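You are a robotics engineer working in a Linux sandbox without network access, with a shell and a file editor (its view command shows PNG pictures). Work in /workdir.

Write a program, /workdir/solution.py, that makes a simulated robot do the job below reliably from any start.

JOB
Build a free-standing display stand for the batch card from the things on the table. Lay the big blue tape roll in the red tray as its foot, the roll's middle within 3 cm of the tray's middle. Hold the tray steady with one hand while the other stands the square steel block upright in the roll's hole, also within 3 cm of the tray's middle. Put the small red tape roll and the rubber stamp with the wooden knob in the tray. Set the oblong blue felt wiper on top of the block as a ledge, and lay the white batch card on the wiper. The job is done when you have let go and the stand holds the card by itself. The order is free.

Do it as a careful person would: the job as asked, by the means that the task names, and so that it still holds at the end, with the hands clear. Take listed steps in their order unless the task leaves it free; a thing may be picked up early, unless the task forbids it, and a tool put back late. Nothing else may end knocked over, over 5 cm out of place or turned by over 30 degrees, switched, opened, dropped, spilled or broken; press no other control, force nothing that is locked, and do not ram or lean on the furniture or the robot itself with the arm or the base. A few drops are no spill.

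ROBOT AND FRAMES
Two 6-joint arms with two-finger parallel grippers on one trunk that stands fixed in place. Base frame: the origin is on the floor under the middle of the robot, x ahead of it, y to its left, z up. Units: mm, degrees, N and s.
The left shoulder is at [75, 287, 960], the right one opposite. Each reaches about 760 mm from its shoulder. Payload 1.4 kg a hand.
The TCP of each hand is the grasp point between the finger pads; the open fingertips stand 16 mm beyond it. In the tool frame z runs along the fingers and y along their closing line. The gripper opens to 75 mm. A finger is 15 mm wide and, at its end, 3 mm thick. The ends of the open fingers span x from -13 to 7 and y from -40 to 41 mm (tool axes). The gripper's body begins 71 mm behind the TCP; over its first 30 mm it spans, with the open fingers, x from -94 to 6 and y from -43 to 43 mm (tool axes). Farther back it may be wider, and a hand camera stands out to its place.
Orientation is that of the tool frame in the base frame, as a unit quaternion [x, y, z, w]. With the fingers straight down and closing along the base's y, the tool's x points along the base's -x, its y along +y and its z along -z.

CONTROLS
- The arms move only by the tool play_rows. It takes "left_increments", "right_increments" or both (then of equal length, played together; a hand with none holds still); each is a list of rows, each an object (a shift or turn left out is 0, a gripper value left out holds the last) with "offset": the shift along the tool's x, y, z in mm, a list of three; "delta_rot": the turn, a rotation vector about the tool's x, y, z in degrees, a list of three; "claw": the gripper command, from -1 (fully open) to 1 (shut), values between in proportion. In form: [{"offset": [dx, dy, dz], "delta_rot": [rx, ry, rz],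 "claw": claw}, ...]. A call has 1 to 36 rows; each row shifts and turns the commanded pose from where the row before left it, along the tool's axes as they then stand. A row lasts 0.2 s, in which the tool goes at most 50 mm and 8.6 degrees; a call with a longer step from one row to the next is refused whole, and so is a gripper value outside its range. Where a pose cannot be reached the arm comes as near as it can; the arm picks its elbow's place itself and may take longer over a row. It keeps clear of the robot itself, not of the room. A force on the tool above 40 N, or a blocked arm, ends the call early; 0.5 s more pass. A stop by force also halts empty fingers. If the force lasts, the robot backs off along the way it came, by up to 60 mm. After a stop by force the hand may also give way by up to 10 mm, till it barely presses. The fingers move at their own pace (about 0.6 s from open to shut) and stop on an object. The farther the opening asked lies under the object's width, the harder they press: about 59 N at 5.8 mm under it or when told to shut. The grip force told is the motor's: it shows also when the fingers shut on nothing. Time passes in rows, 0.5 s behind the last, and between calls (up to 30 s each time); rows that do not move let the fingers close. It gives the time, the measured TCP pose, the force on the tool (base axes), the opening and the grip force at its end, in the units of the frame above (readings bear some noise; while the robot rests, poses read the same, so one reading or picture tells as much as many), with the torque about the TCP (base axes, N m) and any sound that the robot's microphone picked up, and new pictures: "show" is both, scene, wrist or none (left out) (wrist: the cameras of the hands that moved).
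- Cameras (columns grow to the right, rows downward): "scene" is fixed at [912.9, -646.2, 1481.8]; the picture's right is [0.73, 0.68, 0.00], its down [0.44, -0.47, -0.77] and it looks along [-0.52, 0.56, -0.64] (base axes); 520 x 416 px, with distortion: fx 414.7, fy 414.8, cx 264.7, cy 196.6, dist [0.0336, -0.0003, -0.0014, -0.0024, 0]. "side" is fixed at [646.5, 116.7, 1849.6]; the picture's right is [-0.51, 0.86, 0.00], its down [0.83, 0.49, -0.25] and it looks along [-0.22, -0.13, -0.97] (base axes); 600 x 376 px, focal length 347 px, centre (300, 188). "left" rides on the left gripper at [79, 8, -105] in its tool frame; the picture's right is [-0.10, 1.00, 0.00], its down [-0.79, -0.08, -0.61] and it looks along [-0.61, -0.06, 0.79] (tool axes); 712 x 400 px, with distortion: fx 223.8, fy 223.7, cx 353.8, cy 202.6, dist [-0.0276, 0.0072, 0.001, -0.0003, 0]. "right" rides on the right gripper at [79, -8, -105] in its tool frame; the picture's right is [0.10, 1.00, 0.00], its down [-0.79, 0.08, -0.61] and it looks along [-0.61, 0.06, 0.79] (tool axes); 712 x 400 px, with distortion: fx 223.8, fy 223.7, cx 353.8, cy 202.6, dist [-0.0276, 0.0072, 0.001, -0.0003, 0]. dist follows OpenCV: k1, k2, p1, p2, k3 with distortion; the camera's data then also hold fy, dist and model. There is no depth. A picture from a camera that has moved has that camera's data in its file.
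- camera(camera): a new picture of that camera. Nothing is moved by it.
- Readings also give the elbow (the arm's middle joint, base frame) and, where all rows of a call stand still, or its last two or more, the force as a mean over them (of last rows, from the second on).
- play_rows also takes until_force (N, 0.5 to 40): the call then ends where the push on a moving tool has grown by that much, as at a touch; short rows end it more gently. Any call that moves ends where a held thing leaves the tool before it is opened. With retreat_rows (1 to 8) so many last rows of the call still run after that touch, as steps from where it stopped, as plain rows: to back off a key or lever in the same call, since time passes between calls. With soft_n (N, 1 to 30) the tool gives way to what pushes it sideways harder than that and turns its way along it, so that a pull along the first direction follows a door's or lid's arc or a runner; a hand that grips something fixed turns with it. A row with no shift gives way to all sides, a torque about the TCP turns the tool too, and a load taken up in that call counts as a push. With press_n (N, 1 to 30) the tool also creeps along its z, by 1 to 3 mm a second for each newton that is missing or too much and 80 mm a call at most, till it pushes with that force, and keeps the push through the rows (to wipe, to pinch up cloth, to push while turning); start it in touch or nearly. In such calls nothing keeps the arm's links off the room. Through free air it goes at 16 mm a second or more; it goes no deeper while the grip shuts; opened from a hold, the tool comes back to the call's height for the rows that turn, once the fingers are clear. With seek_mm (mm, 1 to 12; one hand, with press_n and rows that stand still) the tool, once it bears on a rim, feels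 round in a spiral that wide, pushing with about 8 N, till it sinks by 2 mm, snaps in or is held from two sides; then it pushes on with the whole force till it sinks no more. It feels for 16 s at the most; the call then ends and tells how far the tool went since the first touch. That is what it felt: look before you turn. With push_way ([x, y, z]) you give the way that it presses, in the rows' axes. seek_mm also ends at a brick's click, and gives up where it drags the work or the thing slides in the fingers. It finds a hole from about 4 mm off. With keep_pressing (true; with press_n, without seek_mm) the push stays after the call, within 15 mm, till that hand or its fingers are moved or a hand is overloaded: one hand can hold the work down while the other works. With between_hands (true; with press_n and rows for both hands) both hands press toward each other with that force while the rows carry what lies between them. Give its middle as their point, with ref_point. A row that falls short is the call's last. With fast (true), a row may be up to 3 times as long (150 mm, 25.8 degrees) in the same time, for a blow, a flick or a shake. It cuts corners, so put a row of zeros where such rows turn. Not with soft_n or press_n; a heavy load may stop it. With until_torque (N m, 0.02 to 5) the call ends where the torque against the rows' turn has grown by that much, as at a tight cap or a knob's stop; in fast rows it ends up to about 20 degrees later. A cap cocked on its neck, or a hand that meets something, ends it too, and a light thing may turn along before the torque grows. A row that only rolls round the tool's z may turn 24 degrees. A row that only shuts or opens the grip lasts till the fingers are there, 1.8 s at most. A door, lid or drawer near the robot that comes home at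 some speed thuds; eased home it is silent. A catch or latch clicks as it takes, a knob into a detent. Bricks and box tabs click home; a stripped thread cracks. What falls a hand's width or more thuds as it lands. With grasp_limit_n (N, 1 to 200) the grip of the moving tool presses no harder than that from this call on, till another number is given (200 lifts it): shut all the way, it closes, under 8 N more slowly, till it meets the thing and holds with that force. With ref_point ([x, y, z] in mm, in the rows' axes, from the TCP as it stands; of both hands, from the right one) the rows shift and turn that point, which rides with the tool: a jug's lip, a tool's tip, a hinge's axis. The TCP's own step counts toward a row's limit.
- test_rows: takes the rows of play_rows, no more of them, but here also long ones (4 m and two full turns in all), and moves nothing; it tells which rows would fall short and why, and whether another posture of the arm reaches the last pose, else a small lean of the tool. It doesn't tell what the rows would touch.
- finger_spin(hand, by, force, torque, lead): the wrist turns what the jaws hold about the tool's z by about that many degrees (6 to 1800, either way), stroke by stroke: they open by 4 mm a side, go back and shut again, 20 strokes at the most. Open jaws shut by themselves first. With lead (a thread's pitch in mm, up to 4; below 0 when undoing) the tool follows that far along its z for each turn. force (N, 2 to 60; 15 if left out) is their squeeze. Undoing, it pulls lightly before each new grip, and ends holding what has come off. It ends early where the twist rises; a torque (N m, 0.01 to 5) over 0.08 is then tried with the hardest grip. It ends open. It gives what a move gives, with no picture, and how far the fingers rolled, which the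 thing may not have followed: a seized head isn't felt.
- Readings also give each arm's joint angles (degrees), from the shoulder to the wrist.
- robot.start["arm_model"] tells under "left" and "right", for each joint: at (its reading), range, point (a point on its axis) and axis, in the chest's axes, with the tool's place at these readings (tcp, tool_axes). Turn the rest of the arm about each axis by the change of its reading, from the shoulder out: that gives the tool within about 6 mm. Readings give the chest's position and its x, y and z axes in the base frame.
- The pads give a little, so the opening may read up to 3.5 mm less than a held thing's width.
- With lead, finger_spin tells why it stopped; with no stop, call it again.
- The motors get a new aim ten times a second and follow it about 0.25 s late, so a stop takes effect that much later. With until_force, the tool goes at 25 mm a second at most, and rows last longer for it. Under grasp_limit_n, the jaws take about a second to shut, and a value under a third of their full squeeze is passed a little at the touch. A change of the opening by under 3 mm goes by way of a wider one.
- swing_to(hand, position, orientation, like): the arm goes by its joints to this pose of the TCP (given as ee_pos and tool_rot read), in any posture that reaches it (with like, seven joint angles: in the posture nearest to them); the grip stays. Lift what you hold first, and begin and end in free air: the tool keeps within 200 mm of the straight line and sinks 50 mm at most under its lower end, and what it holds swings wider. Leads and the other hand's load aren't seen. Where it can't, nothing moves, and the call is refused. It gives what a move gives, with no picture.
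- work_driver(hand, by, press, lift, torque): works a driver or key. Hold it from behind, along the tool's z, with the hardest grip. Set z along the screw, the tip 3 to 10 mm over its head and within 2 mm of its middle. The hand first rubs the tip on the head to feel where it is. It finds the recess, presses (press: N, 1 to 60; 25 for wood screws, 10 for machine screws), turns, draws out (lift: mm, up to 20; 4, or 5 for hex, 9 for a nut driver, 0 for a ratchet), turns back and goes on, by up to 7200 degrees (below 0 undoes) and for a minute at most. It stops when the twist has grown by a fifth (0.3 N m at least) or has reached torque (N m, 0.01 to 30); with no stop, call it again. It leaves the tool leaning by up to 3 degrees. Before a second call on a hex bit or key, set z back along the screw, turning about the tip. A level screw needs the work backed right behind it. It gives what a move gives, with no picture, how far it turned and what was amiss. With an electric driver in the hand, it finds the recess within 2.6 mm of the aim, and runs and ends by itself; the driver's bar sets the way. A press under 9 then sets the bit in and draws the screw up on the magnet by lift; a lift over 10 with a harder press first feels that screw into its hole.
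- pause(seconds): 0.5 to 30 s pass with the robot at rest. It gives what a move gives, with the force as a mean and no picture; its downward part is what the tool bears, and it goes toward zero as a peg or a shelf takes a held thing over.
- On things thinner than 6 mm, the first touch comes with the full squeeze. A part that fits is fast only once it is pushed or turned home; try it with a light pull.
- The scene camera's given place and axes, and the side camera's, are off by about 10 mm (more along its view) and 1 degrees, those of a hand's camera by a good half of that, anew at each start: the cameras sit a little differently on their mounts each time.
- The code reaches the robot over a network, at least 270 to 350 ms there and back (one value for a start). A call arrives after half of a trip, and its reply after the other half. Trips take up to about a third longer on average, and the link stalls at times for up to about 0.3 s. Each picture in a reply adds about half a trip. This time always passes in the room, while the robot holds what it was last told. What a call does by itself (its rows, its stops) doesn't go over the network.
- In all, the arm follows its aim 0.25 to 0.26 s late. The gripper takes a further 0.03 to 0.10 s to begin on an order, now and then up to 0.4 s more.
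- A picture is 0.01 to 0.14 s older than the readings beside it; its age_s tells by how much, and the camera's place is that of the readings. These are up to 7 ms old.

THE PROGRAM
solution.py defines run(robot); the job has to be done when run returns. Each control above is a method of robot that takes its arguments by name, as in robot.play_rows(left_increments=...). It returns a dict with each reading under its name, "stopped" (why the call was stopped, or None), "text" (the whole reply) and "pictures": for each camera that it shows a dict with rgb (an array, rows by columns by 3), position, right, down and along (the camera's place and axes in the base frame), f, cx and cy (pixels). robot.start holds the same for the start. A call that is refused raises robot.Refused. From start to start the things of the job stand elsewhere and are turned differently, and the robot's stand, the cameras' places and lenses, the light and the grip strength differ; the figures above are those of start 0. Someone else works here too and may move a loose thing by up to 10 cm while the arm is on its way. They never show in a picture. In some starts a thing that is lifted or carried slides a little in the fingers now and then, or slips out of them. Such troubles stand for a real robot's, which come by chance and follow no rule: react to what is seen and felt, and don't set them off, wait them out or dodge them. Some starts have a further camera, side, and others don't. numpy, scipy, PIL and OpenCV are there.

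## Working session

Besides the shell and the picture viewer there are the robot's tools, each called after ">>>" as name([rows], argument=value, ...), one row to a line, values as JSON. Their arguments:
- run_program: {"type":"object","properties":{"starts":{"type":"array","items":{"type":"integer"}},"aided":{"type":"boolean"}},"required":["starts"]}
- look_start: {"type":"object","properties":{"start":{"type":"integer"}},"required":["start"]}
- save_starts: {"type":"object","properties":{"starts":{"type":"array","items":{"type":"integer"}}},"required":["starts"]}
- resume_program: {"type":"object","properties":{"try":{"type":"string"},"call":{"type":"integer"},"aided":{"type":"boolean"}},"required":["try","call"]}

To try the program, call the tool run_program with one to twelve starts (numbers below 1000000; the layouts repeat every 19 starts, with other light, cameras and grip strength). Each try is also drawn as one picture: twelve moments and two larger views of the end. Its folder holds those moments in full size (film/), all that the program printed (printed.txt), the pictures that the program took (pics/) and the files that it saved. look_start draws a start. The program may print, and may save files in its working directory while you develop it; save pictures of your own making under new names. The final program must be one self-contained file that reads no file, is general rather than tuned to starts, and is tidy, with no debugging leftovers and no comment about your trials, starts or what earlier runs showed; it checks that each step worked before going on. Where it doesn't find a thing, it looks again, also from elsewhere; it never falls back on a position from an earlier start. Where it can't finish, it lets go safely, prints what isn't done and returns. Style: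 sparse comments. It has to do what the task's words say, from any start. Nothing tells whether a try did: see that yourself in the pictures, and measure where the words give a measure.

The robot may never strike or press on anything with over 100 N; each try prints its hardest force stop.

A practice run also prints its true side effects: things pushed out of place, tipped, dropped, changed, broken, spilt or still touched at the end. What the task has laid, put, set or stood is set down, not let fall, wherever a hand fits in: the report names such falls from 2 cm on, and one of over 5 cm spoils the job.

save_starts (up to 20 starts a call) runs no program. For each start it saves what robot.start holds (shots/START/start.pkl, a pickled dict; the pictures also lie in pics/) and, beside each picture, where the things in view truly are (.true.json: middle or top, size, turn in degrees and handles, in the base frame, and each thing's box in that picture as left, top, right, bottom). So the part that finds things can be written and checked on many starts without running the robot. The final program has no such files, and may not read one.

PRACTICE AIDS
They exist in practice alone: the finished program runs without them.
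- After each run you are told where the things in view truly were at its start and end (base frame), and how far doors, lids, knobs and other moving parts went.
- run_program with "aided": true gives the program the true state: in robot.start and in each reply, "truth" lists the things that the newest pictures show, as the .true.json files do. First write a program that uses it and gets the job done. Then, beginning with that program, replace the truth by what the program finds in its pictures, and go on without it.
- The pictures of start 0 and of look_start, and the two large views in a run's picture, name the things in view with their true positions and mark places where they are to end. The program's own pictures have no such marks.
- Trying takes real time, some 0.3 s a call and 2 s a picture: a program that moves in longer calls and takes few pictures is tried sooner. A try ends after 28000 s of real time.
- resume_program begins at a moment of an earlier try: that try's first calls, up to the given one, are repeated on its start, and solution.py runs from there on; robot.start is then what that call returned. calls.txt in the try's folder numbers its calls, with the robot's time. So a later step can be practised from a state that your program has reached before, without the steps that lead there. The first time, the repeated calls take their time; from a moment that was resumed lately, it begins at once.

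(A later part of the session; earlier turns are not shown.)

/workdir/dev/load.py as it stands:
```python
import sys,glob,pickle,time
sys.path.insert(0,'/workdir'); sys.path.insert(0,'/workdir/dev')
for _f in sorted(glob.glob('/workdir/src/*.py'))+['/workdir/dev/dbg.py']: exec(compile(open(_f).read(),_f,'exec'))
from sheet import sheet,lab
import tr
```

>>> run_program(starts=[143,144,145,146,147,148,149,1150,2151,3152,4153,5154])

```text
start 143: the program ran to its end; ended at 401 s after 203 calls; force stops 0; side effects: none; picture: runs/022_start143/film.png
truly, at the start (base frame, mm): masking tape middle [521.0, -396.0, 792.0], turned 91.0 degrees; reject tray middle [543.0, -87.0, 805.0], turned 104.0 degrees; height gauge block middle [506.0, 134.0, 825.0], turned -72.0 degrees; insulating tape middle [650.0, 302.0, 789.0], turned -68.0 degrees; rubber stamp middle [383.0, -571.0, 819.0], turned 125.0 degrees; felt wiper middle [379.0, -351.0, 801.0], turned 60.0 degrees; batch card middle [410.0, 190.0, 811.0], turned -90.0 degrees; thermal paste tub middle [410.0, 190.0, 795.0], turned -90.0 degrees; main switch middle [425.0, -807.0, 852.0], turned to 0.0 degrees (shut -90.0, open 0.0); busbar middle [525.0, 563.0, 787.0], turned -87.0 degrees; busbar middle [573.0, 563.0, 787.0], turned -91.0 degrees
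truly, at the end (base frame, mm): masking tape middle [545.0, -85.0, 796.0], turned 135.0 degrees; reject tray middle [543.0, -86.0, 805.0], turned 104.0 degrees; height gauge block middle [547.0, -87.0, 829.0], turned -141.0 degrees; insulating tape middle [559.0, 15.0, 793.0], turned -84.0 degrees; rubber stamp middle [534.0, -198.0, 823.0], turned -178.0 degrees; felt wiper middle [546.0, -86.0, 896.0], turned 24.0 degrees; batch card middle [547.0, -85.0, 918.0], turned -81.0 degrees; thermal paste tub middle [410.0, 190.0, 795.0], turned -90.0 degrees; busbar middle [525.0, 563.0, 787.0], turned -87.0 degrees; mica board middle [415.0, 690.0, 781.0], turned -88.0 degrees; busbar middle [525.0, 619.0, 787.0], turned -93.0 degrees; busbar middle [573.0, 563.0, 787.0], turned -91.0 degrees; busbar tray middle [550.0, 620.0, 790.0], turned -90.0 degrees; pusher back button middle [660.0, -430.0, 832.0], slid to -0.0 (shut 0.0, open 5.0); busbar middle [573.0, 619.0, 787.0], turned -94.0 degrees; busbar middle [525.0, 675.0, 787.0], turned -94.0 degrees
truly, parts that move: main switch turns from -90 (shut) to 0 (open) degrees: 0 at the start, 0 to 0 on the way, 0 at the end; pusher back button slides from 0 (shut) to 5 (open) mm: -0 at the start, -0 to -0 on the way, -0 at the end; stack press button slides from 0 (shut) to 5 (open) mm: -0 at the start, -0 to -0 on the way, -0 at the end; cell call button slides from 0 (shut) to 5 (open) mm: -0 at the start, -0 to -0 on the way, -0 at the end; clamp switch turns from -45 (shut) to 45 (open) degrees: -45 at the start, -45 to -45 on the way, -45 at the end; stack pusher slides from 90 (shut) to -500 (open) mm: 0 at the start, 0 to 0 on the way, 0 at the end; middle cupboard right door turns from 0 (shut) to 110 (open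) degrees: 0 at the start, 0 to 0 on the way, 0 at the end; feed start button slides from 0 (shut) to 5 (open) mm: -0 at the start, -0 to -0 on the way, -0 at the end
The stand holds the card.

start 144: the program ran to its end; ended at 440 s after 236 calls; force stops 0; side effects: none; picture: runs/022_start144/film.png
truly, at the start (base frame, mm): masking tape middle [591.0, -411.0, 792.0], turned -48.0 degrees; reject tray middle [520.0, 7.0, 805.0], turned -166.0 degrees; height gauge block middle [699.0, 186.0, 825.0], turned 41.0 degrees; insulating tape middle [609.0, 409.0, 789.0], turned 18.0 degrees; rubber stamp middle [446.0, -426.0, 819.0], turned 61.0 degrees; felt wiper middle [489.0, -213.0, 801.0], turned -94.0 degrees; batch card middle [460.0, 240.0, 811.0], turned -90.0 degrees; thermal paste tub middle [460.0, 240.0, 795.0], turned -90.0 degrees; main switch middle [475.0, -757.0, 852.0], turned to 0.0 degrees (shut -90.0, open 0.0); feed start button middle [450.0, -830.0, 847.0], slid to -0.0 (shut 0.0, open 5.0)
truly, at the end (base frame, mm): masking tape middle [522.0, 8.0, 796.0], turned 20.0 degrees; reject tray middle [520.0, 7.0, 805.0], turned -167.0 degrees; height gauge block middle [523.0, 7.0, 829.0], turned -65.0 degrees; insulating tape middle [418.0, 19.0, 793.0], turned -56.0 degrees; rubber stamp middle [425.0, -56.0, 823.0], turned 113.0 degrees; felt wiper middle [522.0, 7.0, 896.0], turned -140.0 degrees; batch card middle [520.0, 5.0, 918.0], turned -100.0 degrees; thermal paste tub middle [460.0, 240.0, 795.0], turned -90.0 degrees; busbar middle [575.0, 613.0, 787.0], turned -87.0 degrees
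truly, parts that move: main switch turns from -90 (shut) to 0 (open) degrees: 0 at the start, 0 to 0 on the way, 0 at the end; feed start button slides from 0 (shut) to 5 (open) mm: -0 at the start, -0 to -0 on the way, -0 at the end; pusher back button slides from 0 (shut) to 5 (open) mm: -0 at the start, -0 to -0 on the way, -0 at the end; stack press button slides from 0 (shut) to 5 (open) mm: -0 at the start, -0 to -0 on the way, -0 at the end; cell call button slides from 0 (shut) to 5 (open) mm: -0 at the start, -0 to -0 on the way, -0 at the end; clamp switch turns from -45 (shut) to 45 (open) degrees: -45 at the start, -45 to -45 on the way, -45 at the end; feed speed switch turns from -45 (shut) to 45 (open) degrees: -45 at the start, -45 to -45 on the way, -45 at the end; middle cupboard right door turns from 0 (shut) to 110 (open) degrees: 0 at the start, 0 to 0 on the way, 0 at the end
The stand holds the card.

start 145: the program ran to its end; ended at 402 s after 206 calls; force stops 0; side effects: none; picture: runs/022_start145/film.png
truly, at the start (base frame, mm): masking tape middle [673.0, -347.0, 792.0], turned -9.0 degrees; reject tray middle [589.0, -141.0, 805.0], turned -8.0 degrees; height gauge block middle [676.0, 105.0, 825.0], turned -99.0 degrees; insulating tape middle [715.0, 231.0, 789.0], turned 105.0 degrees; rubber stamp middle [469.0, -570.0, 819.0], turned -147.0 degrees; felt wiper middle [536.0, -342.0, 801.0], turned -103.0 degrees; batch card middle [510.0, 190.0, 811.0], turned -90.0 degrees; thermal paste tub middle [510.0, 190.0, 795.0], turned -90.0 degrees
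truly, at the end (base frame, mm): masking tape middle [591.0, -140.0, 796.0], turned -26.0 degrees; reject tray middle [590.0, -140.0, 805.0], turned -8.0 degrees; height gauge block middle [592.0, -139.0, 829.0], turned -123.0 degrees; insulating tape middle [500.0, -102.0, 793.0], turned 118.0 degrees; rubber stamp middle [488.0, -179.0, 823.0], turned -78.0 degrees; felt wiper middle [592.0, -138.0, 896.0], turned -158.0 degrees; batch card middle [591.0, -139.0, 918.0], turned -89.0 degrees; thermal paste tub middle [510.0, 190.0, 795.0], turned -90.0 degrees; mica board middle [515.0, 690.0, 781.0], turned -88.0 degrees
truly, parts that move: pusher back button slides from 0 (shut) to 5 (open) mm: -0 at the start, -0 to -0 on the way, -0 at the end; stack press button slides from 0 (shut) to 5 (open) mm: -0 at the start, -0 to -0 on the way, -0 at the end; cell call button slides from 0 (shut) to 5 (open) mm: -0 at the start, -0 to -0 on the way, -0 at the end; clamp switch turns from -45 (shut) to 45 (open) degrees: -45 at the start, -45 to -45 on the way, -45 at the end; main switch turns from -90 (shut) to 0 (open) degrees: 0 at the start, 0 to 0 on the way, 0 at the end; feed start button slides from 0 (shut) to 5 (open) mm: -0 at the start, -0 to -0 on the way, -0 at the end; middle cupboard right door turns from 0 (shut) to 110 (open) degrees: 0 at the start, 0 to 0 on the way, 0 at the end; middle cupboard left door turns from 0 (shut) to 110 (open) degrees: 0 at the start, 0 to 0 on the way, 0 at the end
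The stand holds the card.

start 146: the program ran to its end; ended at 589 s after 256 calls; force stops 0; side effects: none; picture: runs/022_start146/film.png
truly, at the start (base frame, mm): masking tape middle [581.0, -288.0, 792.0], turned 86.0 degrees; reject tray middle [543.0, -65.0, 805.0], turned -179.0 degrees; height gauge block middle [605.0, 232.0, 825.0], turned -180.0 degrees; insulating tape middle [605.0, 462.0, 789.0], turned 123.0 degrees; rubber stamp middle [557.0, -434.0, 819.0], turned 104.0 degrees; felt wiper middle [454.0, -216.0, 801.0], turned -1.0 degrees; batch card middle [460.0, 290.0, 811.0], turned -90.0 degrees; main switch middle [475.0, -707.0, 852.0], turned to 0.0 degrees (shut -90.0, open 0.0); thermal paste tub middle [460.0, 290.0, 795.0], turned -90.0 degrees; feed start button middle [450.0, -780.0, 847.0], slid to -0.0 (shut 0.0, open 5.0)
truly, at the end (base frame, mm): masking tape middle [547.0, -65.0, 796.0], turned 104.0 degrees; reject tray middle [543.0, -65.0, 805.0], turned -179.0 degrees; height gauge block middle [548.0, -64.0, 829.0], turned 136.0 degrees; insulating tape middle [448.0, -43.0, 793.0], turned 68.0 degrees; rubber stamp middle [458.0, -119.0, 823.0], turned 161.0 degrees; felt wiper middle [547.0, -62.0, 896.0], turned 27.0 degrees; batch card middle [547.0, -61.0, 918.0], turned -83.0 degrees; thermal paste tub middle [460.0, 290.0, 795.0], turned -90.0 degrees; main switch middle [475.0, -707.0, 852.0], turned to 0.0 degrees (shut -90.0, open 0.0)
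truly, parts that move: main switch turns from -90 (shut) to 0 (open) degrees: 0 at the start, 0 to 0 on the way, 0 at the end; feed start button slides from 0 (shut) to 5 (open) mm: -0 at the start, -0 to -0 on the way, -0 at the end; pusher back button slides from 0 (shut) to 5 (open) mm: -0 at the start, -0 to -0 on the way, -0 at the end; stack press button slides from 0 (shut) to 5 (open) mm: -0 at the start, -0 to -0 on the way, -0 at the end; cell call button slides from 0 (shut) to 5 (open) mm: -0 at the start, -0 to -0 on the way, -0 at the end; clamp switch turns from -45 (shut) to 45 (open) degrees: -45 at the start, -45 to -45 on the way, -45 at the end; feed speed switch turns from -45 (shut) to 45 (open) degrees: -45 at the start, -45 to -45 on the way, -45 at the end; feed stop button slides from 0 (shut) to 5 (open) mm: -0 at the start, -0 to -0 on the way, -0 at the end
Trouble: the wiper is not seen where it was
Trouble: stopped in row 12 (right hand): the held thing left the tool; the commanded pose is now the measured one
The stand holds the card.

start 147: the program ran to its end; ended at 440 s after 221 calls; force stops 0; side effects: none; picture: runs/022_start147/film.png
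truly, at the start (base frame, mm): masking tape middle [647.0, -306.0, 792.0], turned 26.0 degrees; reject tray middle [634.0, 12.0, 805.0], turned -100.0 degrees; height gauge block middle [632.0, 258.0, 825.0], turned 69.0 degrees; insulating tape middle [745.0, 415.0, 789.0], turned -93.0 degrees; rubber stamp middle [468.0, -465.0, 819.0], turned -173.0 degrees; felt wiper middle [496.0, -271.0, 801.0], turned 158.0 degrees; batch card middle [510.0, 290.0, 811.0], turned -90.0 degrees; thermal paste tub middle [510.0, 290.0, 795.0], turned -90.0 degrees; main switch middle [525.0, -707.0, 852.0], turned to 0.0 degrees (shut -90.0, open 0.0); feed start button middle [500.0, -780.0, 847.0], slid to -0.0 (shut 0.0, open 5.0)
truly, at the end (base frame, mm): masking tape middle [635.0, 17.0, 796.0], turned 22.0 degrees; reject tray middle [634.0, 12.0, 805.0], turned -100.0 degrees; height gauge block middle [634.0, 16.0, 829.0], turned 60.0 degrees; insulating tape middle [606.0, -97.0, 793.0], turned -133.0 degrees; rubber stamp middle [603.0, 119.0, 823.0], turned -99.0 degrees; felt wiper middle [635.0, 17.0, 896.0], turned -151.0 degrees; batch card middle [633.0, 17.0, 918.0], turned -71.0 degrees; thermal paste tub middle [510.0, 290.0, 795.0], turned -90.0 degrees; main switch middle [525.0, -707.0, 852.0], turned to 0.0 degrees (shut -90.0, open 0.0)
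truly, parts that move: main switch turns from -90 (shut) to 0 (open) degrees: 0 at the start, 0 to 0 on the way, 0 at the end; feed start button slides from 0 (shut) to 5 (open) mm: -0 at the start, -0 to -0 on the way, -0 at the end; pusher back button slides from 0 (shut) to 5 (open) mm: -0 at the start, -0 to -0 on the way, -0 at the end; stack press button slides from 0 (shut) to 5 (open) mm: -0 at the start, -0 to -0 on the way, -0 at the end; cell call button slides from 0 (shut) to 5 (open) mm: -0 at the start, -0 to -0 on the way, -0 at the end; clamp switch turns from -45 (shut) to 45 (open) degrees: -45 at the start, -45 to -45 on the way, -45 at the end; feed speed switch turns from -45 (shut) to 45 (open) degrees: -45 at the start, -45 to -45 on the way, -45 at the end; feed stop button slides from 0 (shut) to 5 (open) mm: -0 at the start, -0 to -0 on the way, -0 at the end
The stand holds the card.

start 148: the program ran to its end; ended at 409 s after 204 calls; force stops 0; side effects: none; picture: runs/022_start148/film.png
truly, at the start (base frame, mm): masking tape middle [547.0, -291.0, 792.0], turned -168.0 degrees; reject tray middle [505.0, -70.0, 805.0], turned -2.0 degrees; height gauge block middle [547.0, 230.0, 825.0], turned -19.0 degrees; insulating tape middle [467.0, 436.0, 789.0], turned 38.0 degrees; rubber stamp middle [512.0, -393.0, 819.0], turned 11.0 degrees; felt wiper middle [393.0, -278.0, 801.0], turned 143.0 degrees; batch card middle [410.0, 290.0, 811.0], turned -90.0 degrees; main switch middle [425.0, -707.0, 852.0], turned to 0.0 degrees (shut -90.0, open 0.0); thermal paste tub middle [410.0, 290.0, 795.0], turned -90.0 degrees; feed start button middle [400.0, -780.0, 847.0], slid to -0.0 (shut 0.0, open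 5.0); feed stop button middle [400.0, -840.0, 847.0], slid to -0.0 (shut 0.0, open 5.0); feed speed switch middle [480.0, -820.0, 853.0], turned to -45.0 degrees (shut -45.0, open 45.0); clamp switch middle [660.0, -508.0, 838.0], turned to -45.0 degrees (shut -45.0, open 45.0)
truly, at the end (base frame, mm): masking tape middle [507.0, -70.0, 796.0], turned -165.0 degrees; reject tray middle [506.0, -69.0, 805.0], turned -2.0 degrees; height gauge block middle [507.0, -71.0, 829.0], turned -42.0 degrees; insulating tape middle [411.0, -29.0, 793.0], turned -35.0 degrees; rubber stamp middle [398.0, -105.0, 823.0], turned 60.0 degrees; felt wiper middle [507.0, -70.0, 896.0], turned -147.0 degrees; batch card middle [504.0, -73.0, 918.0], turned -98.0 degrees; thermal paste tub middle [410.0, 290.0, 795.0], turned -90.0 degrees; main switch middle [425.0, -707.0, 852.0], turned to 0.0 degrees (shut -90.0, open 0.0); busbar middle [525.0, 663.0, 787.0], turned -87.0 degrees; feed start button middle [400.0, -780.0, 847.0], slid to -0.0 (shut 0.0, open 5.0); stack press button middle [660.0, -385.0, 832.0], slid to -0.0 (shut 0.0, open 5.0); cell call button middle [660.0, -440.0, 832.0], slid to -0.0 (shut 0.0, open 5.0); pusher back button middle [660.0, -330.0, 832.0], slid to -0.0 (shut 0.0, open 5.0); clamp switch middle [660.0, -508.0, 838.0], turned to -45.0 degrees (shut -45.0, open 45.0)
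truly, parts that move: main switch turns from -90 (shut) to 0 (open) degrees: 0 at the start, 0 to 0 on the way, 0 at the end; feed start button slides from 0 (shut) to 5 (open) mm: -0 at the start, -0 to -0 on the way, -0 at the end; feed stop button slides from 0 (shut) to 5 (open) mm: -0 at the start, -0 to -0 on the way, -0 at the end; feed speed switch turns from -45 (shut) to 45 (open) degrees: -45 at the start, -45 to -45 on the way, -45 at the end; clamp switch turns from -45 (shut) to 45 (open) degrees: -45 at the start, -45 to -45 on the way, -45 at the end; stack pusher slides from 90 (shut) to -500 (open) mm: 0 at the start, 0 to 0 on the way, 0 at the end; pusher back button slides from 0 (shut) to 5 (open) mm: -0 at the start, -0 to -0 on the way, -0 at the end; stack press button slides from 0 (shut) to 5 (open) mm: -0 at the start, -0 to -0 on the way, -0 at the end
The stand holds the card.

start 149: the program ran to its end; ended at 508 s after 229 calls; force stops 0; side effects: none; picture: runs/022_start149/film.png
truly, at the start (base frame, mm): masking tape middle [625.0, -349.0, 792.0], turned -125.0 degrees; reject tray middle [580.0, 76.0, 805.0], turned -4.0 degrees; height gauge block middle [669.0, 240.0, 825.0], turned 148.0 degrees; insulating tape middle [663.0, 386.0, 789.0], turned 93.0 degrees; rubber stamp middle [541.0, -472.0, 819.0], turned -137.0 degrees; felt wiper middle [493.0, -283.0, 801.0], turned 71.0 degrees; batch card middle [510.0, 290.0, 811.0], turned -90.0 degrees; thermal paste tub middle [510.0, 290.0, 795.0], turned -90.0 degrees; main switch middle [525.0, -707.0, 852.0], turned to 0.0 degrees (shut -90.0, open 0.0); feed start button middle [500.0, -780.0, 847.0], slid to -0.0 (shut 0.0, open 5.0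)
truly, at the end (base frame, mm): masking tape middle [581.0, 78.0, 796.0], turned -107.0 degrees; reject tray middle [580.0, 76.0, 805.0], turned -4.0 degrees; height gauge block middle [581.0, 77.0, 829.0], turned 151.0 degrees; insulating tape middle [485.0, 55.0, 793.0], turned 83.0 degrees; rubber stamp middle [476.0, 135.0, 823.0], turned -65.0 degrees; felt wiper middle [584.0, 80.0, 896.0], turned 35.0 degrees; batch card middle [584.0, 79.0, 918.0], turned -85.0 degrees; thermal paste tub middle [510.0, 290.0, 795.0], turned -90.0 degrees; main switch middle [525.0, -707.0, 852.0], turned to 0.0 degrees (shut -90.0, open 0.0)
truly, parts that move: main switch turns from -90 (shut) to 0 (open) degrees: 0 at the start, 0 to 0 on the way, 0 at the end; feed start button slides from 0 (shut) to 5 (open) mm: -0 at the start, -0 to -0 on the way, -0 at the end; pusher back button slides from 0 (shut) to 5 (open) mm: -0 at the start, -0 to -0 on the way, -0 at the end; stack press button slides from 0 (shut) to 5 (open) mm: -0 at the start, -0 to -0 on the way, -0 at the end; cell call button slides from 0 (shut) to 5 (open) mm: -0 at the start, -0 to -0 on the way, -0 at the end; clamp switch turns from -45 (shut) to 45 (open) degrees: -45 at the start, -45 to -45 on the way, -45 at the end; feed stop button slides from 0 (shut) to 5 (open) mm: -0 at the start, -0 to -0 on the way, -0 at the end; feed speed switch turns from -45 (shut) to 45 (open) degrees: -45 at the start, -45 to -45 on the way, -45 at the end
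Trouble: the red roll is not seen where it was
The stand holds the card.

start 1150: the program ran to its end; ended at 406 s after 202 calls; force stops 0; side effects: none; picture: runs/022_start1150/film.png
truly, at the start (base frame, mm): masking tape middle [521.0, -396.0, 792.0], turned 91.0 degrees; reject tray middle [543.0, -87.0, 805.0], turned 104.0 degrees; height gauge block middle [506.0, 134.0, 825.0], turned -72.0 degrees; insulating tape middle [650.0, 302.0, 789.0], turned -68.0 degrees; rubber stamp middle [383.0, -571.0, 819.0], turned 125.0 degrees; felt wiper middle [379.0, -351.0, 801.0], turned 60.0 degrees; batch card middle [410.0, 190.0, 811.0], turned -90.0 degrees; thermal paste tub middle [410.0, 190.0, 795.0], turned -90.0 degrees; busbar middle [525.0, 563.0, 787.0], turned -87.0 degrees; main switch middle [425.0, -807.0, 852.0], turned to 0.0 degrees (shut -90.0, open 0.0); busbar middle [573.0, 563.0, 787.0], turned -91.0 degrees
truly, at the end (base frame, mm): masking tape middle [543.0, -85.0, 796.0], turned 134.0 degrees; reject tray middle [542.0, -86.0, 805.0], turned 104.0 degrees; height gauge block middle [542.0, -85.0, 829.0], turned -142.0 degrees; insulating tape middle [559.0, 13.0, 793.0], turned -85.0 degrees; rubber stamp middle [533.0, -199.0, 823.0], turned -178.0 degrees; felt wiper middle [543.0, -84.0, 896.0], turned 34.0 degrees; batch card middle [543.0, -84.0, 918.0], turned -81.0 degrees; thermal paste tub middle [410.0, 190.0, 795.0], turned -90.0 degrees; busbar middle [525.0, 563.0, 787.0], turned -87.0 degrees; mica board middle [415.0, 690.0, 781.0], turned -88.0 degrees; busbar middle [525.0, 619.0, 787.0], turned -93.0 degrees; busbar middle [573.0, 563.0, 787.0], turned -91.0 degrees; busbar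 tray middle [550.0, 620.0, 790.0], turned -90.0 degrees; pusher back button middle [660.0, -430.0, 832.0], slid to -0.0 (shut 0.0, open 5.0); busbar middle [573.0, 619.0, 787.0], turned -94.0 degrees; busbar middle [525.0, 675.0, 787.0], turned -94.0 degrees
truly, parts that move: main switch turns from -90 (shut) to 0 (open) degrees: 0 at the start, 0 to 0 on the way, 0 at the end; pusher back button slides from 0 (shut) to 5 (open) mm: -0 at the start, -0 to -0 on the way, -0 at the end; stack press button slides from 0 (shut) to 5 (open) mm: -0 at the start, -0 to -0 on the way, -0 at the end; cell call button slides from 0 (shut) to 5 (open) mm: -0 at the start, -0 to -0 on the way, -0 at the end; clamp switch turns from -45 (shut) to 45 (open) degrees: -45 at the start, -45 to -45 on the way, -45 at the end; middle cupboard right door turns from 0 (shut) to 110 (open) degrees: 0 at the start, 0 to 0 on the way, 0 at the end; stack pusher slides from 90 (shut) to -500 (open) mm: 0 at the start, 0 to 0 on the way, 0 at the end; middle cupboard left door turns from 0 (shut) to 110 (open) degrees: 0 at the start, 0 to 0 on the way, 0 at the end
The stand holds the card.

start 2151: the program ran to its end; ended at 402 s after 207 calls; force stops 0; side effects: none; picture: runs/022_start2151/film.png
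truly, at the start (base frame, mm): masking tape middle [538.0, -339.0, 792.0], turned -158.0 degrees; reject tray middle [479.0, 30.0, 805.0], turned 158.0 degrees; height gauge block middle [526.0, 283.0, 825.0], turned -17.0 degrees; insulating tape middle [510.0, 397.0, 789.0], turned -175.0 degrees; rubber stamp middle [413.0, -453.0, 819.0], turned 169.0 degrees; felt wiper middle [397.0, -305.0, 801.0], turned 166.0 degrees; batch card middle [410.0, 290.0, 811.0], turned -90.0 degrees; thermal paste tub middle [410.0, 290.0, 795.0], turned -90.0 degrees; main switch middle [425.0, -707.0, 852.0], turned to 0.0 degrees (shut -90.0, open 0.0); feed start button middle [400.0, -780.0, 847.0], slid to -0.0 (shut 0.0, open 5.0); feed stop button middle [400.0, -840.0, 847.0], slid to -0.0 (shut 0.0, open 5.0); clamp switch middle [660.0, -508.0, 838.0], turned to -45.0 degrees (shut -45.0, open 45.0); feed speed switch middle [480.0, -820.0, 853.0], turned to -45.0 degrees (shut -45.0, open 45.0); cell call button middle [660.0, -440.0, 832.0], slid to -0.0 (shut 0.0, open 5.0)
truly, at the end (base frame, mm): masking tape middle [480.0, 32.0, 796.0], turned -112.0 degrees; reject tray middle [480.0, 30.0, 805.0], turned 158.0 degrees; height gauge block middle [481.0, 32.0, 829.0], turned -42.0 degrees; insulating tape middle [391.0, 93.0, 793.0], turned 132.0 degrees; rubber stamp middle [570.0, -45.0, 823.0], turned -130.0 degrees; felt wiper middle [481.0, 33.0, 896.0], turned -131.0 degrees; batch card middle [480.0, 30.0, 918.0], turned -116.0 degrees; thermal paste tub middle [410.0, 290.0, 795.0], turned -90.0 degrees; main switch middle [425.0, -707.0, 852.0], turned to 0.0 degrees (shut -90.0, open 0.0); stack press button middle [660.0, -385.0, 832.0],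 slid to -0.0 (shut 0.0, open 5.0); cell call button middle [660.0, -440.0, 832.0], slid to -0.0 (shut 0.0, open 5.0); busbar middle [525.0, 663.0, 787.0], turned -87.0 degrees; pusher back button middle [660.0, -330.0, 832.0], slid to -0.0 (shut 0.0, open 5.0); feed start button middle [400.0, -780.0, 847.0], slid to -0.0 (shut 0.0, open 5.0); clamp switch middle [660.0, -508.0, 838.0], turned to -45.0 degrees (shut -45.0, open 45.0)
truly, parts that move: main switch turns from -90 (shut) to 0 (open) degrees: 0 at the start, 0 to 0 on the way, 0 at the end; feed start button slides from 0 (shut) to 5 (open) mm: -0 at the start, -0 to -0 on the way, -0 at the end; feed stop button slides from 0 (shut) to 5 (open) mm: -0 at the start, -0 to -0 on the way, -0 at the end; clamp switch turns from -45 (shut) to 45 (open) degrees: -45 at the start, -45 to -45 on the way, -45 at the end; feed speed switch turns from -45 (shut) to 45 (open) degrees: -45 at the start, -45 to -45 on the way, -45 at the end; cell call button slides from 0 (shut) to 5 (open) mm: -0 at the start, -0 to -0 on the way, -0 at the end; stack pusher slides from 90 (shut) to -500 (open) mm: 0 at the start, 0 to 0 on the way, 0 at the end; pusher back button slides from 0 (shut) to 5 (open) mm: -0 at the start, -0 to -0 on the way, -0 at the end
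The stand holds the card.

start 3152: the program ran to its end; ended at 488 s after 230 calls; force stops 0; side effects: none; picture: runs/022_start3152/film.png
truly, at the start (base frame, mm): masking tape middle [603.0, -314.0, 792.0], turned 11.0 degrees; reject tray middle [552.0, -106.0, 805.0], turned 3.0 degrees; height gauge block middle [628.0, 138.0, 825.0], turned 179.0 degrees; insulating tape middle [663.0, 312.0, 789.0], turned -96.0 degrees; rubber stamp middle [561.0, -534.0, 819.0], turned 173.0 degrees; felt wiper middle [444.0, -336.0, 801.0], turned 36.0 degrees; batch card middle [460.0, 190.0, 811.0], turned -90.0 degrees; thermal paste tub middle [460.0, 190.0, 795.0], turned -90.0 degrees; main switch middle [475.0, -807.0, 852.0], turned to 0.0 degrees (shut -90.0, open 0.0)
truly, at the end (base frame, mm): masking tape middle [550.0, -107.0, 796.0], turned 97.0 degrees; reject tray middle [552.0, -103.0, 805.0], turned 4.0 degrees; height gauge block middle [552.0, -105.0, 829.0], turned 136.0 degrees; insulating tape middle [453.0, -74.0, 793.0], turned -162.0 degrees; rubber stamp middle [455.0, -147.0, 823.0], turned -134.0 degrees; felt wiper middle [552.0, -103.0, 896.0], turned 30.0 degrees; batch card middle [553.0, -103.0, 918.0], turned -90.0 degrees; thermal paste tub middle [460.0, 190.0, 795.0], turned -90.0 degrees; busbar middle [575.0, 563.0, 787.0], turned -87.0 degrees; mica board middle [465.0, 690.0, 781.0], turned -88.0 degrees; busbar middle [575.0, 619.0, 787.0], turned -93.0 degrees
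truly, parts that move: main switch turns from -90 (shut) to 0 (open) degrees: 0 at the start, 0 to 0 on the way, 0 at the end; pusher back button slides from 0 (shut) to 5 (open) mm: -0 at the start, -0 to -0 on the way, -0 at the end; stack press button slides from 0 (shut) to 5 (open) mm: -0 at the start, -0 to -0 on the way, -0 at the end; cell call button slides from 0 (shut) to 5 (open) mm: -0 at the start, -0 to -0 on the way, -0 at the end; clamp switch turns from -45 (shut) to 45 (open) degrees: -45 at the start, -45 to -45 on the way, -45 at the end; feed start button slides from 0 (shut) to 5 (open) mm: -0 at the start, -0 to -0 on the way, -0 at the end; middle cupboard right door turns from 0 (shut) to 110 (open) degrees: 0 at the start, 0 to 0 on the way, 0 at the end; stack pusher slides from 90 (shut) to -500 (open) mm: 0 at the start, 0 to 0 on the way, 0 at the end
Trouble: the blue roll is not seen where it was
The stand holds the card.

start 4153: the program ran to its end; ended at 469 s after 241 calls; force stops 0; side effects: none; picture: runs/022_start4153/film.png
truly, at the start (base frame, mm): masking tape middle [591.0, -411.0, 792.0], turned -48.0 degrees; reject tray middle [520.0, 7.0, 805.0], turned -166.0 degrees; height gauge block middle [699.0, 186.0, 825.0], turned 41.0 degrees; insulating tape middle [609.0, 409.0, 789.0], turned 18.0 degrees; rubber stamp middle [446.0, -426.0, 819.0], turned 61.0 degrees; felt wiper middle [489.0, -213.0, 801.0], turned -94.0 degrees; batch card middle [460.0, 240.0, 811.0], turned -90.0 degrees; thermal paste tub middle [460.0, 240.0, 795.0], turned -90.0 degrees; main switch middle [475.0, -757.0, 852.0], turned to 0.0 degrees (shut -90.0, open 0.0); feed start button middle [450.0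, -830.0, 847.0], slid to -0.0 (shut 0.0, open 5.0)
truly, at the end (base frame, mm): masking tape middle [524.0, 7.0, 796.0], turned 18.0 degrees; reject tray middle [520.0, 7.0, 805.0], turned -166.0 degrees; height gauge block middle [523.0, 10.0, 829.0], turned -66.0 degrees; insulating tape middle [418.0, 18.0, 793.0], turned -39.0 degrees; rubber stamp middle [428.0, -55.0, 823.0], turned 113.0 degrees; felt wiper middle [523.0, 11.0, 896.0], turned -140.0 degrees; batch card middle [521.0, 9.0, 918.0], turned -100.0 degrees; thermal paste tub middle [460.0, 240.0, 795.0], turned -90.0 degrees; busbar middle [575.0, 613.0, 787.0], turned -87.0 degrees; main switch middle [475.0, -757.0, 852.0], turned to 0.0 degrees (shut -90.0, open 0.0)
truly, parts that move: main switch turns from -90 (shut) to 0 (open) degrees: 0 at the start, 0 to 0 on the way, 0 at the end; feed start button slides from 0 (shut) to 5 (open) mm: -0 at the start, -0 to -0 on the way, -0 at the end; pusher back button slides from 0 (shut) to 5 (open) mm: -0 at the start, -0 to -0 on the way, -0 at the end; stack press button slides from 0 (shut) to 5 (open) mm: -0 at the start, -0 to -0 on the way, -0 at the end; cell call button slides from 0 (shut) to 5 (open) mm: -0 at the start, -0 to -0 on the way, -0 at the end; clamp switch turns from -45 (shut) to 45 (open) degrees: -45 at the start, -45 to -45 on the way, -45 at the end; feed speed switch turns from -45 (shut) to 45 (open) degrees: -45 at the start, -45 to -45 on the way, -45 at the end; middle cupboard right door turns from 0 (shut) to 110 (open) degrees: 0 at the start, 0 to 0 on the way, 0 at the end
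There is no way to take the block.
Trouble: not in place: block, wiper, card
The stand holds the card.

start 5154: the program ran to its end; ended at 418 s after 209 calls; force stops 0; side effects: none; picture: runs/022_start5154/film.png
truly, at the start (base frame, mm): masking tape middle [611.0, -291.0, 792.0], turned 99.0 degrees; reject tray middle [616.0, -25.0, 805.0], turned 87.0 degrees; height gauge block middle [592.0, 218.0, 825.0], turned 18.0 degrees; insulating tape middle [530.0, 341.0, 789.0], turned -18.0 degrees; rubber stamp middle [540.0, -493.0, 819.0], turned -152.0 degrees; felt wiper middle [483.0, -320.0, 801.0], turned -78.0 degrees; batch card middle [460.0, 240.0, 811.0], turned -90.0 degrees; thermal paste tub middle [460.0, 240.0, 795.0], turned -90.0 degrees; main switch middle [475.0, -757.0, 852.0], turned to 0.0 degrees (shut -90.0, open 0.0); feed start button middle [450.0, -830.0, 847.0], slid to -0.0 (shut 0.0, open 5.0)
truly, at the end (base frame, mm): masking tape middle [618.0, -22.0, 796.0], turned 65.0 degrees; reject tray middle [616.0, -25.0, 805.0], turned 87.0 degrees; height gauge block middle [621.0, -24.0, 829.0], turned -33.0 degrees; insulating tape middle [584.0, 72.0, 793.0], turned -61.0 degrees; rubber stamp middle [588.0, -132.0, 823.0], turned -92.0 degrees; felt wiper middle [624.0, -21.0, 896.0], turned 36.0 degrees; batch card middle [621.0, -23.0, 918.0], turned -80.0 degrees; thermal paste tub middle [460.0, 240.0, 795.0], turned -90.0 degrees; busbar middle [575.0, 613.0, 787.0], turned -87.0 degrees
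truly, parts that move: main switch turns from -90 (shut) to 0 (open) degrees: 0 at the start, 0 to 0 on the way, 0 at the end; feed start button slides from 0 (shut) to 5 (open) mm: -0 at the start, -0 to -0 on the way, -0 at the end; pusher back button slides from 0 (shut) to 5 (open) mm: -0 at the start, -0 to -0 on the way, -0 at the end; stack press button slides from 0 (shut) to 5 (open) mm: -0 at the start, -0 to -0 on the way, -0 at the end; cell call button slides from 0 (shut) to 5 (open) mm: -0 at the start, -0 to -0 on the way, -0 at the end; clamp switch turns from -45 (shut) to 45 (open) degrees: -45 at the start, -45 to -45 on the way, -45 at the end; feed speed switch turns from -45 (shut) to 45 (open) degrees: -45 at the start, -45 to -45 on the way, -45 at the end; middle cupboard right door turns from 0 (shut) to 110 (open) degrees: 0 at the start, 0 to 0 on the way, 0 at the end
The stand holds the card.
```

```bash
cd /workdir && for s in 4153 144; do echo == $s; grep -n "best.*block\|best.*'tray'\|PRINT\|>> transfer\|FIND" runs/022_start$s/log.txt | cut -c1-170 | head -48; done; cat dev/t2.py | head -40
```

```text
== 4153
3:FIND tray new [(1.83, [524, -4, 780], 0), (1.82, [524, -4, 780], 0), (1.82, [524, -4, 780], 0), (1.8, [524, -4, 780], 0)] 1.8s
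4:FIND blue roll new [(1.73, [589, -419, 780], 0), (1.71, [589, -419, 780], 0), (-0.62, [520, -225, 780], 0), (-0.63, [520, -225, 780], 0)] 0.4s
5:FIND red roll new [(0.83, [609, 403, 780], 0), (0.81, [609, 404, 780], 0), (-0.05, [670, -40, 784], 0), (-0.06, [670, -40, 784], 0)] 0.4s
6:FIND wiper new [(0.69, [487, -217, 780], 0), (0.69, [486, -217, 780], 0), (0.69, [486, -217, 780], 0), (0.69, [487, -217, 780], 0)] 0.9s
7:FIND stamp new [(0.35, [443, -431, 780], 0), (0.34, [443, -431, 780], 0), (0.31, [442, -430, 780], 0), (0.11, [443, -429, 780], 0)] 0.8s
25:FIND tray was 4.27 [] 0.1s
26:FIND blue roll was 4.73 [] 0.1s
27:FIND red roll was 3.63 [] 0.1s
28:FIND wiper was 2.55 [] 0.1s
29:FIND stamp was 1.81 [] 0.1s
30:FIND machine new [(1.03, [708, -440, 780], 0), (1.0, [709, -441, 780], 0), (0.93, [709, -441, 780], 0), (0.27, [710, -442, 780], 0)] 1.0s
31:FIND card new [(4.36, [460, 239, 810], 0), (4.36, [460, 239, 810], 0), (4.35, [460, 239, 810], 0), (4.35, [460, 239, 810], 0)] 14.9s
32:FIND block new [(0.52, [700, 183, 780], 0), (0.4, [700, 184, 780], 0), (-0.0, [787, -91, 780], 0), (-0.08, [795, 373, 780], 0)] 10.5s
35:>> transfer ['blue roll', 'tray']
73:  .. best ('left', 'block', 100.0, 'tilt 55', [-29, 38, 101, -11, -11, 3]) 0.0s
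74:  .. best ('right', 'tray', 0.4, 'tilt 35', [29, 22, 122, 2, -7, 10]) 0.1s
75:  .. best ('right', 'block', 100.0, 'tilt 80', [15, 79, 49, 41, 81, 99]) 0.0s
76:  .. best ('left', 'tray', 3.6, 'tilt 51', [-32, 21, 134, -15, -34, 27]) 0.1s
77:  .. best ('left', 'block', 100.0, 'tilt 55', [14, 22, 130, -25, 4, -8]) 1.0s
78:  .. best ('right', 'block', 100.0, 'tilt 80', [17, 68, 76, 22, -78, -107]) 0.9s
79:>> transfer ['block', 'blue roll']
80:  .. best ('left', 'block', 100.0, 'tilt 55', [-29, 38, 101, -11, -11, 3]) 0.0s
81:  .. best ('right', 'tray', 0.4, 'tilt 35', [29, 22, 122, 2, -7, 10]) 0.1s
82:  .. best ('right', 'block', 100.0, 'tilt 80', [15, 79, 49, 41, 81, 99]) 0.0s
83:  .. best ('left', 'tray', 3.6, 'tilt 51', [-32, 21, 134, -15, -34, 27]) 0.1s
84:PRINT There is no way to take the block.
87:>> transfer ['red roll', 'tray']
123:>> transfer ['stamp', 'tray']
163:PRINT Trouble: not in place: block, wiper, card
185:FIND tray was 5.02 [] 0.1s
186:FIND blue roll was 5.00 [] 0.1s
187:FIND red roll was 1.25 [] 0.1s
188:FIND wiper was 2.70 [] 0.1s
189:FIND stamp was 1.73 [] 0.1s
190:FIND machine was 1.17 [] 0.0s
191:FIND card was 4.21 [] 0.1s
192:FIND block was 0.51 [] 0.0s
193:  .. best ('left', 'block', 21.7, 'tilt 75', [-20, 42, 108, -36, -45, 11]) 0.1s
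194:  .. best ('right', 'tray', 0.3, 'tilt 25', [27, 27, 111, 18, -5, 11]) 0.1s
195:  .. best ('right', 'block', 100.0, 'tilt 80', [15, 79, 50, 40, 81, 99]) 0.0s
196:  .. best ('left', 'tray', 2.3, 'tilt 35', [-41, 25, 116, 20, 27, -53]) 0.1s
197:  .. best ('left', 'block', 22.6, 'tilt 75', [6, 34, 128, -55, 3, -5]) 1.1s
198:  .. best ('right', 'block', 100.0, 'tilt 80', [12, 62, 88, 42, -79, -80]) 0.9s
199:>> transfer ['block', 'blue roll']
200:  .. best ('left', 'block', 21.7, 'tilt 75', [-20, 42, 108, -36, -45, 11]) 0.1s
201:  .. best ('right', 'tray', 0.3, 'tilt 25', [27, 27, 111, 18, -5, 11]) 0.1s
202:  .. best ('right', 'block', 100.0, 'tilt 80', [15, 79, 50, 40, 81, 99]) 0.0s
203:  .. best ('left', 'tray', 2.3, 'tilt 35', [-41, 25, 116, 20, 27, -53]) 0.1s
== 144
3:FIND tray new [(1.33, [536, 8, 780], 0), (1.32, [536, 8, 780], 0), (1.32, [536, 8, 780], 0), (1.3, [536, 8, 780], 0)] 1.8s
4:FIND blue roll new [(1.8, [599, -416, 780], 0), (1.77, [598, -415, 780], 0), (1.76, [598, -416, 780], 0), (1.75, [598, -415, 780], 0)] 0.4s
5:FIND red roll new [(1.65, [613, 409, 780], 0), (1.63, [613, 409, 780], 0), (-0.08, [640, 110, 784], 0), (-0.08, [365, 45, 784], 0)] 0.3s
6:FIND wiper new [(0.92, [493, -215, 780], 0), (0.92, [493, -216, 780], 0), (0.81, [493, -215, 780], 0), (0.81, [493, -215, 780], 0)] 1.0s
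7:FIND stamp new [(0.46, [450, -430, 780], 0), (0.24, [450, -429, 780], 0), (0.21, [458, -416, 780], 0), (0.2, [449, -433, 780], 0)] 0.8s
25:FIND tray was 4.66 [] 0.1s
26:FIND blue roll was 4.82 [] 0.1s
27:FIND red roll was 4.36 [] 0.1s
28:FIND wiper was 2.66 [] 0.1s
29:FIND stamp new [(2.18, [451, -430, 780], 0), (2.07, [451, -430, 780], 0), (2.05, [451, -430, 780], 0), (1.89, [451, -430, 780], 0)] 3.0s
30:FIND machine new [(1.01, [714, -438, 780], 0), (0.91, [715, -438, 780], 0), (0.85, [716, -439, 780], 0), (0.79, [716, -439, 780], 0)] 1.0s
31:FIND card new [(4.53, [464, 240, 810], 0), (4.53, [464, 240, 810], 0), (4.53, [464, 240, 810], 0), (4.53, [464, 240, 810], 0)] 15.1s
32:FIND block new [(0.57, [704, 187, 780], 0), (0.47, [704, 186, 780], 0), (0.13, [678, 161, 780], 0), (0.05, [704, 201, 780], 0)] 10.4s
35:>> transfer ['blue roll', 'tray']
75:  .. best ('left', 'block', 22.1, 'tilt 75', [-20, 42, 110, -37, -46, 11]) 0.1s
76:  .. best ('right', 'tray', 0.3, 'tilt 25', [27, 27, 111, 18, -5, 11]) 0.1s
77:  .. best ('right', 'block', 100.0, 'tilt 80', [15, 79, 49, 42, 81, 98]) 0.0s
78:  .. best ('left', 'tray', 2.3, 'tilt 35', [-41, 25, 115, 20, 27, -54]) 0.1s
79:  .. best ('left', 'block', 23.8, 'tilt 75', [6, 30, 135, -52, 41, -18]) 1.0s
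80:  .. best ('right', 'block', 100.0, 'tilt 80', [17, 68, 76, 23, -78, -105]) 0.9s
81:>> transfer ['block', 'blue roll']
82:  .. best ('left', 'block', 22.1, 'tilt 75', [-20, 42, 110, -37, -46, 11]) 0.1s
83:  .. best ('right', 'tray', 0.3, 'tilt 25', [27, 27, 111, 18, -5, 11]) 0.1s
84:  .. best ('right', 'block', 100.0, 'tilt 80', [15, 79, 49, 42, 81, 98]) 0.0s
85:  .. best ('left', 'tray', 2.3, 'tilt 35', [-41, 25, 115, 20, 27, -54]) 0.1s
120:  .. best ('left', 'block', 1.4, 'tilt 75', [-20, 41, 110, -38, -45, 11]) 0.0s
167:>> transfer ['red roll', 'tray']
208:>> transfer ['stamp', 'tray']
244:>> transfer ['wiper', 'block']
283:>> transfer ['card', 'wiper']
328:PRINT The stand holds the card.
exec(open('/workdir/dev/load.py').read())
def tw(s):
    st=tr.start(s); w=World(st)
    for t in tr.truth(s).values():
        m=NAMES.get(t['name'])
        if m: w.put(m,shift(*t['centre'][:2],t['foot_top_z'][0])@turn(z=t['yaw']),np.zeros(6))
    w.put('machine',shift(*w.frame('tub')[:3,3]+[250,-675,0]),np.zeros(6))
    for h in SIDE: w.joints[h]=joints_for(h,station(h,*PARK))
    J=Job.__new__(Job); J.world=w; return w,J
tilt=lambda T:np.degrees(np.arccos(-T[2,2]))
if __name__=='__main__':
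  for s in map(int,sys.argv[1:]):
    w,J=tw(s); o=[]; t0=time.time()
    for m in STEPS:
        sup=HANDLING[m].support; c,h,b,a,p=J.plan(m,sup); T=w.frame(m)@b
        o_=OTHER[h]; w.joints[o_]=joints_for(o_,station(o_,*PARK)) if p is None else w.joints_for(o_,w.frame('tray')@p if m=='block' else p)
        Planner(w,h).route(joints_for(h,station(h,*PARK)),backed(T,70,m),HANDLING[m].opening)
        w.put(m,inv(a),np.zeros(6),h); P=Planner(w,h); F=w.frame(sup)@P.place(m,sup)
        q0=w.joints_for(h,shift(z=35)@T); r=np.vstack([q0,P.route(q0,shift(z=48)@F@a,None)]); path=np.vstack([np.linspace(r[k],r[k+1],10) for k in range(3)])
        o.append('%s %s %4.1f t%2.0f j%3.0f h%3.0f'%(m[:3],h[0],c,tilt(T),min(w.joints_for(h,T)[2],w.joints_for(h,F@a)[2]),(w.links(h,path)[6]@inv(a))[:,2,3].max()-780))
        w.put(m,F,np.zeros(6))
    print('%2d'%s,' | '.join(o),'%.0fs'%(time.time()-t0))
```

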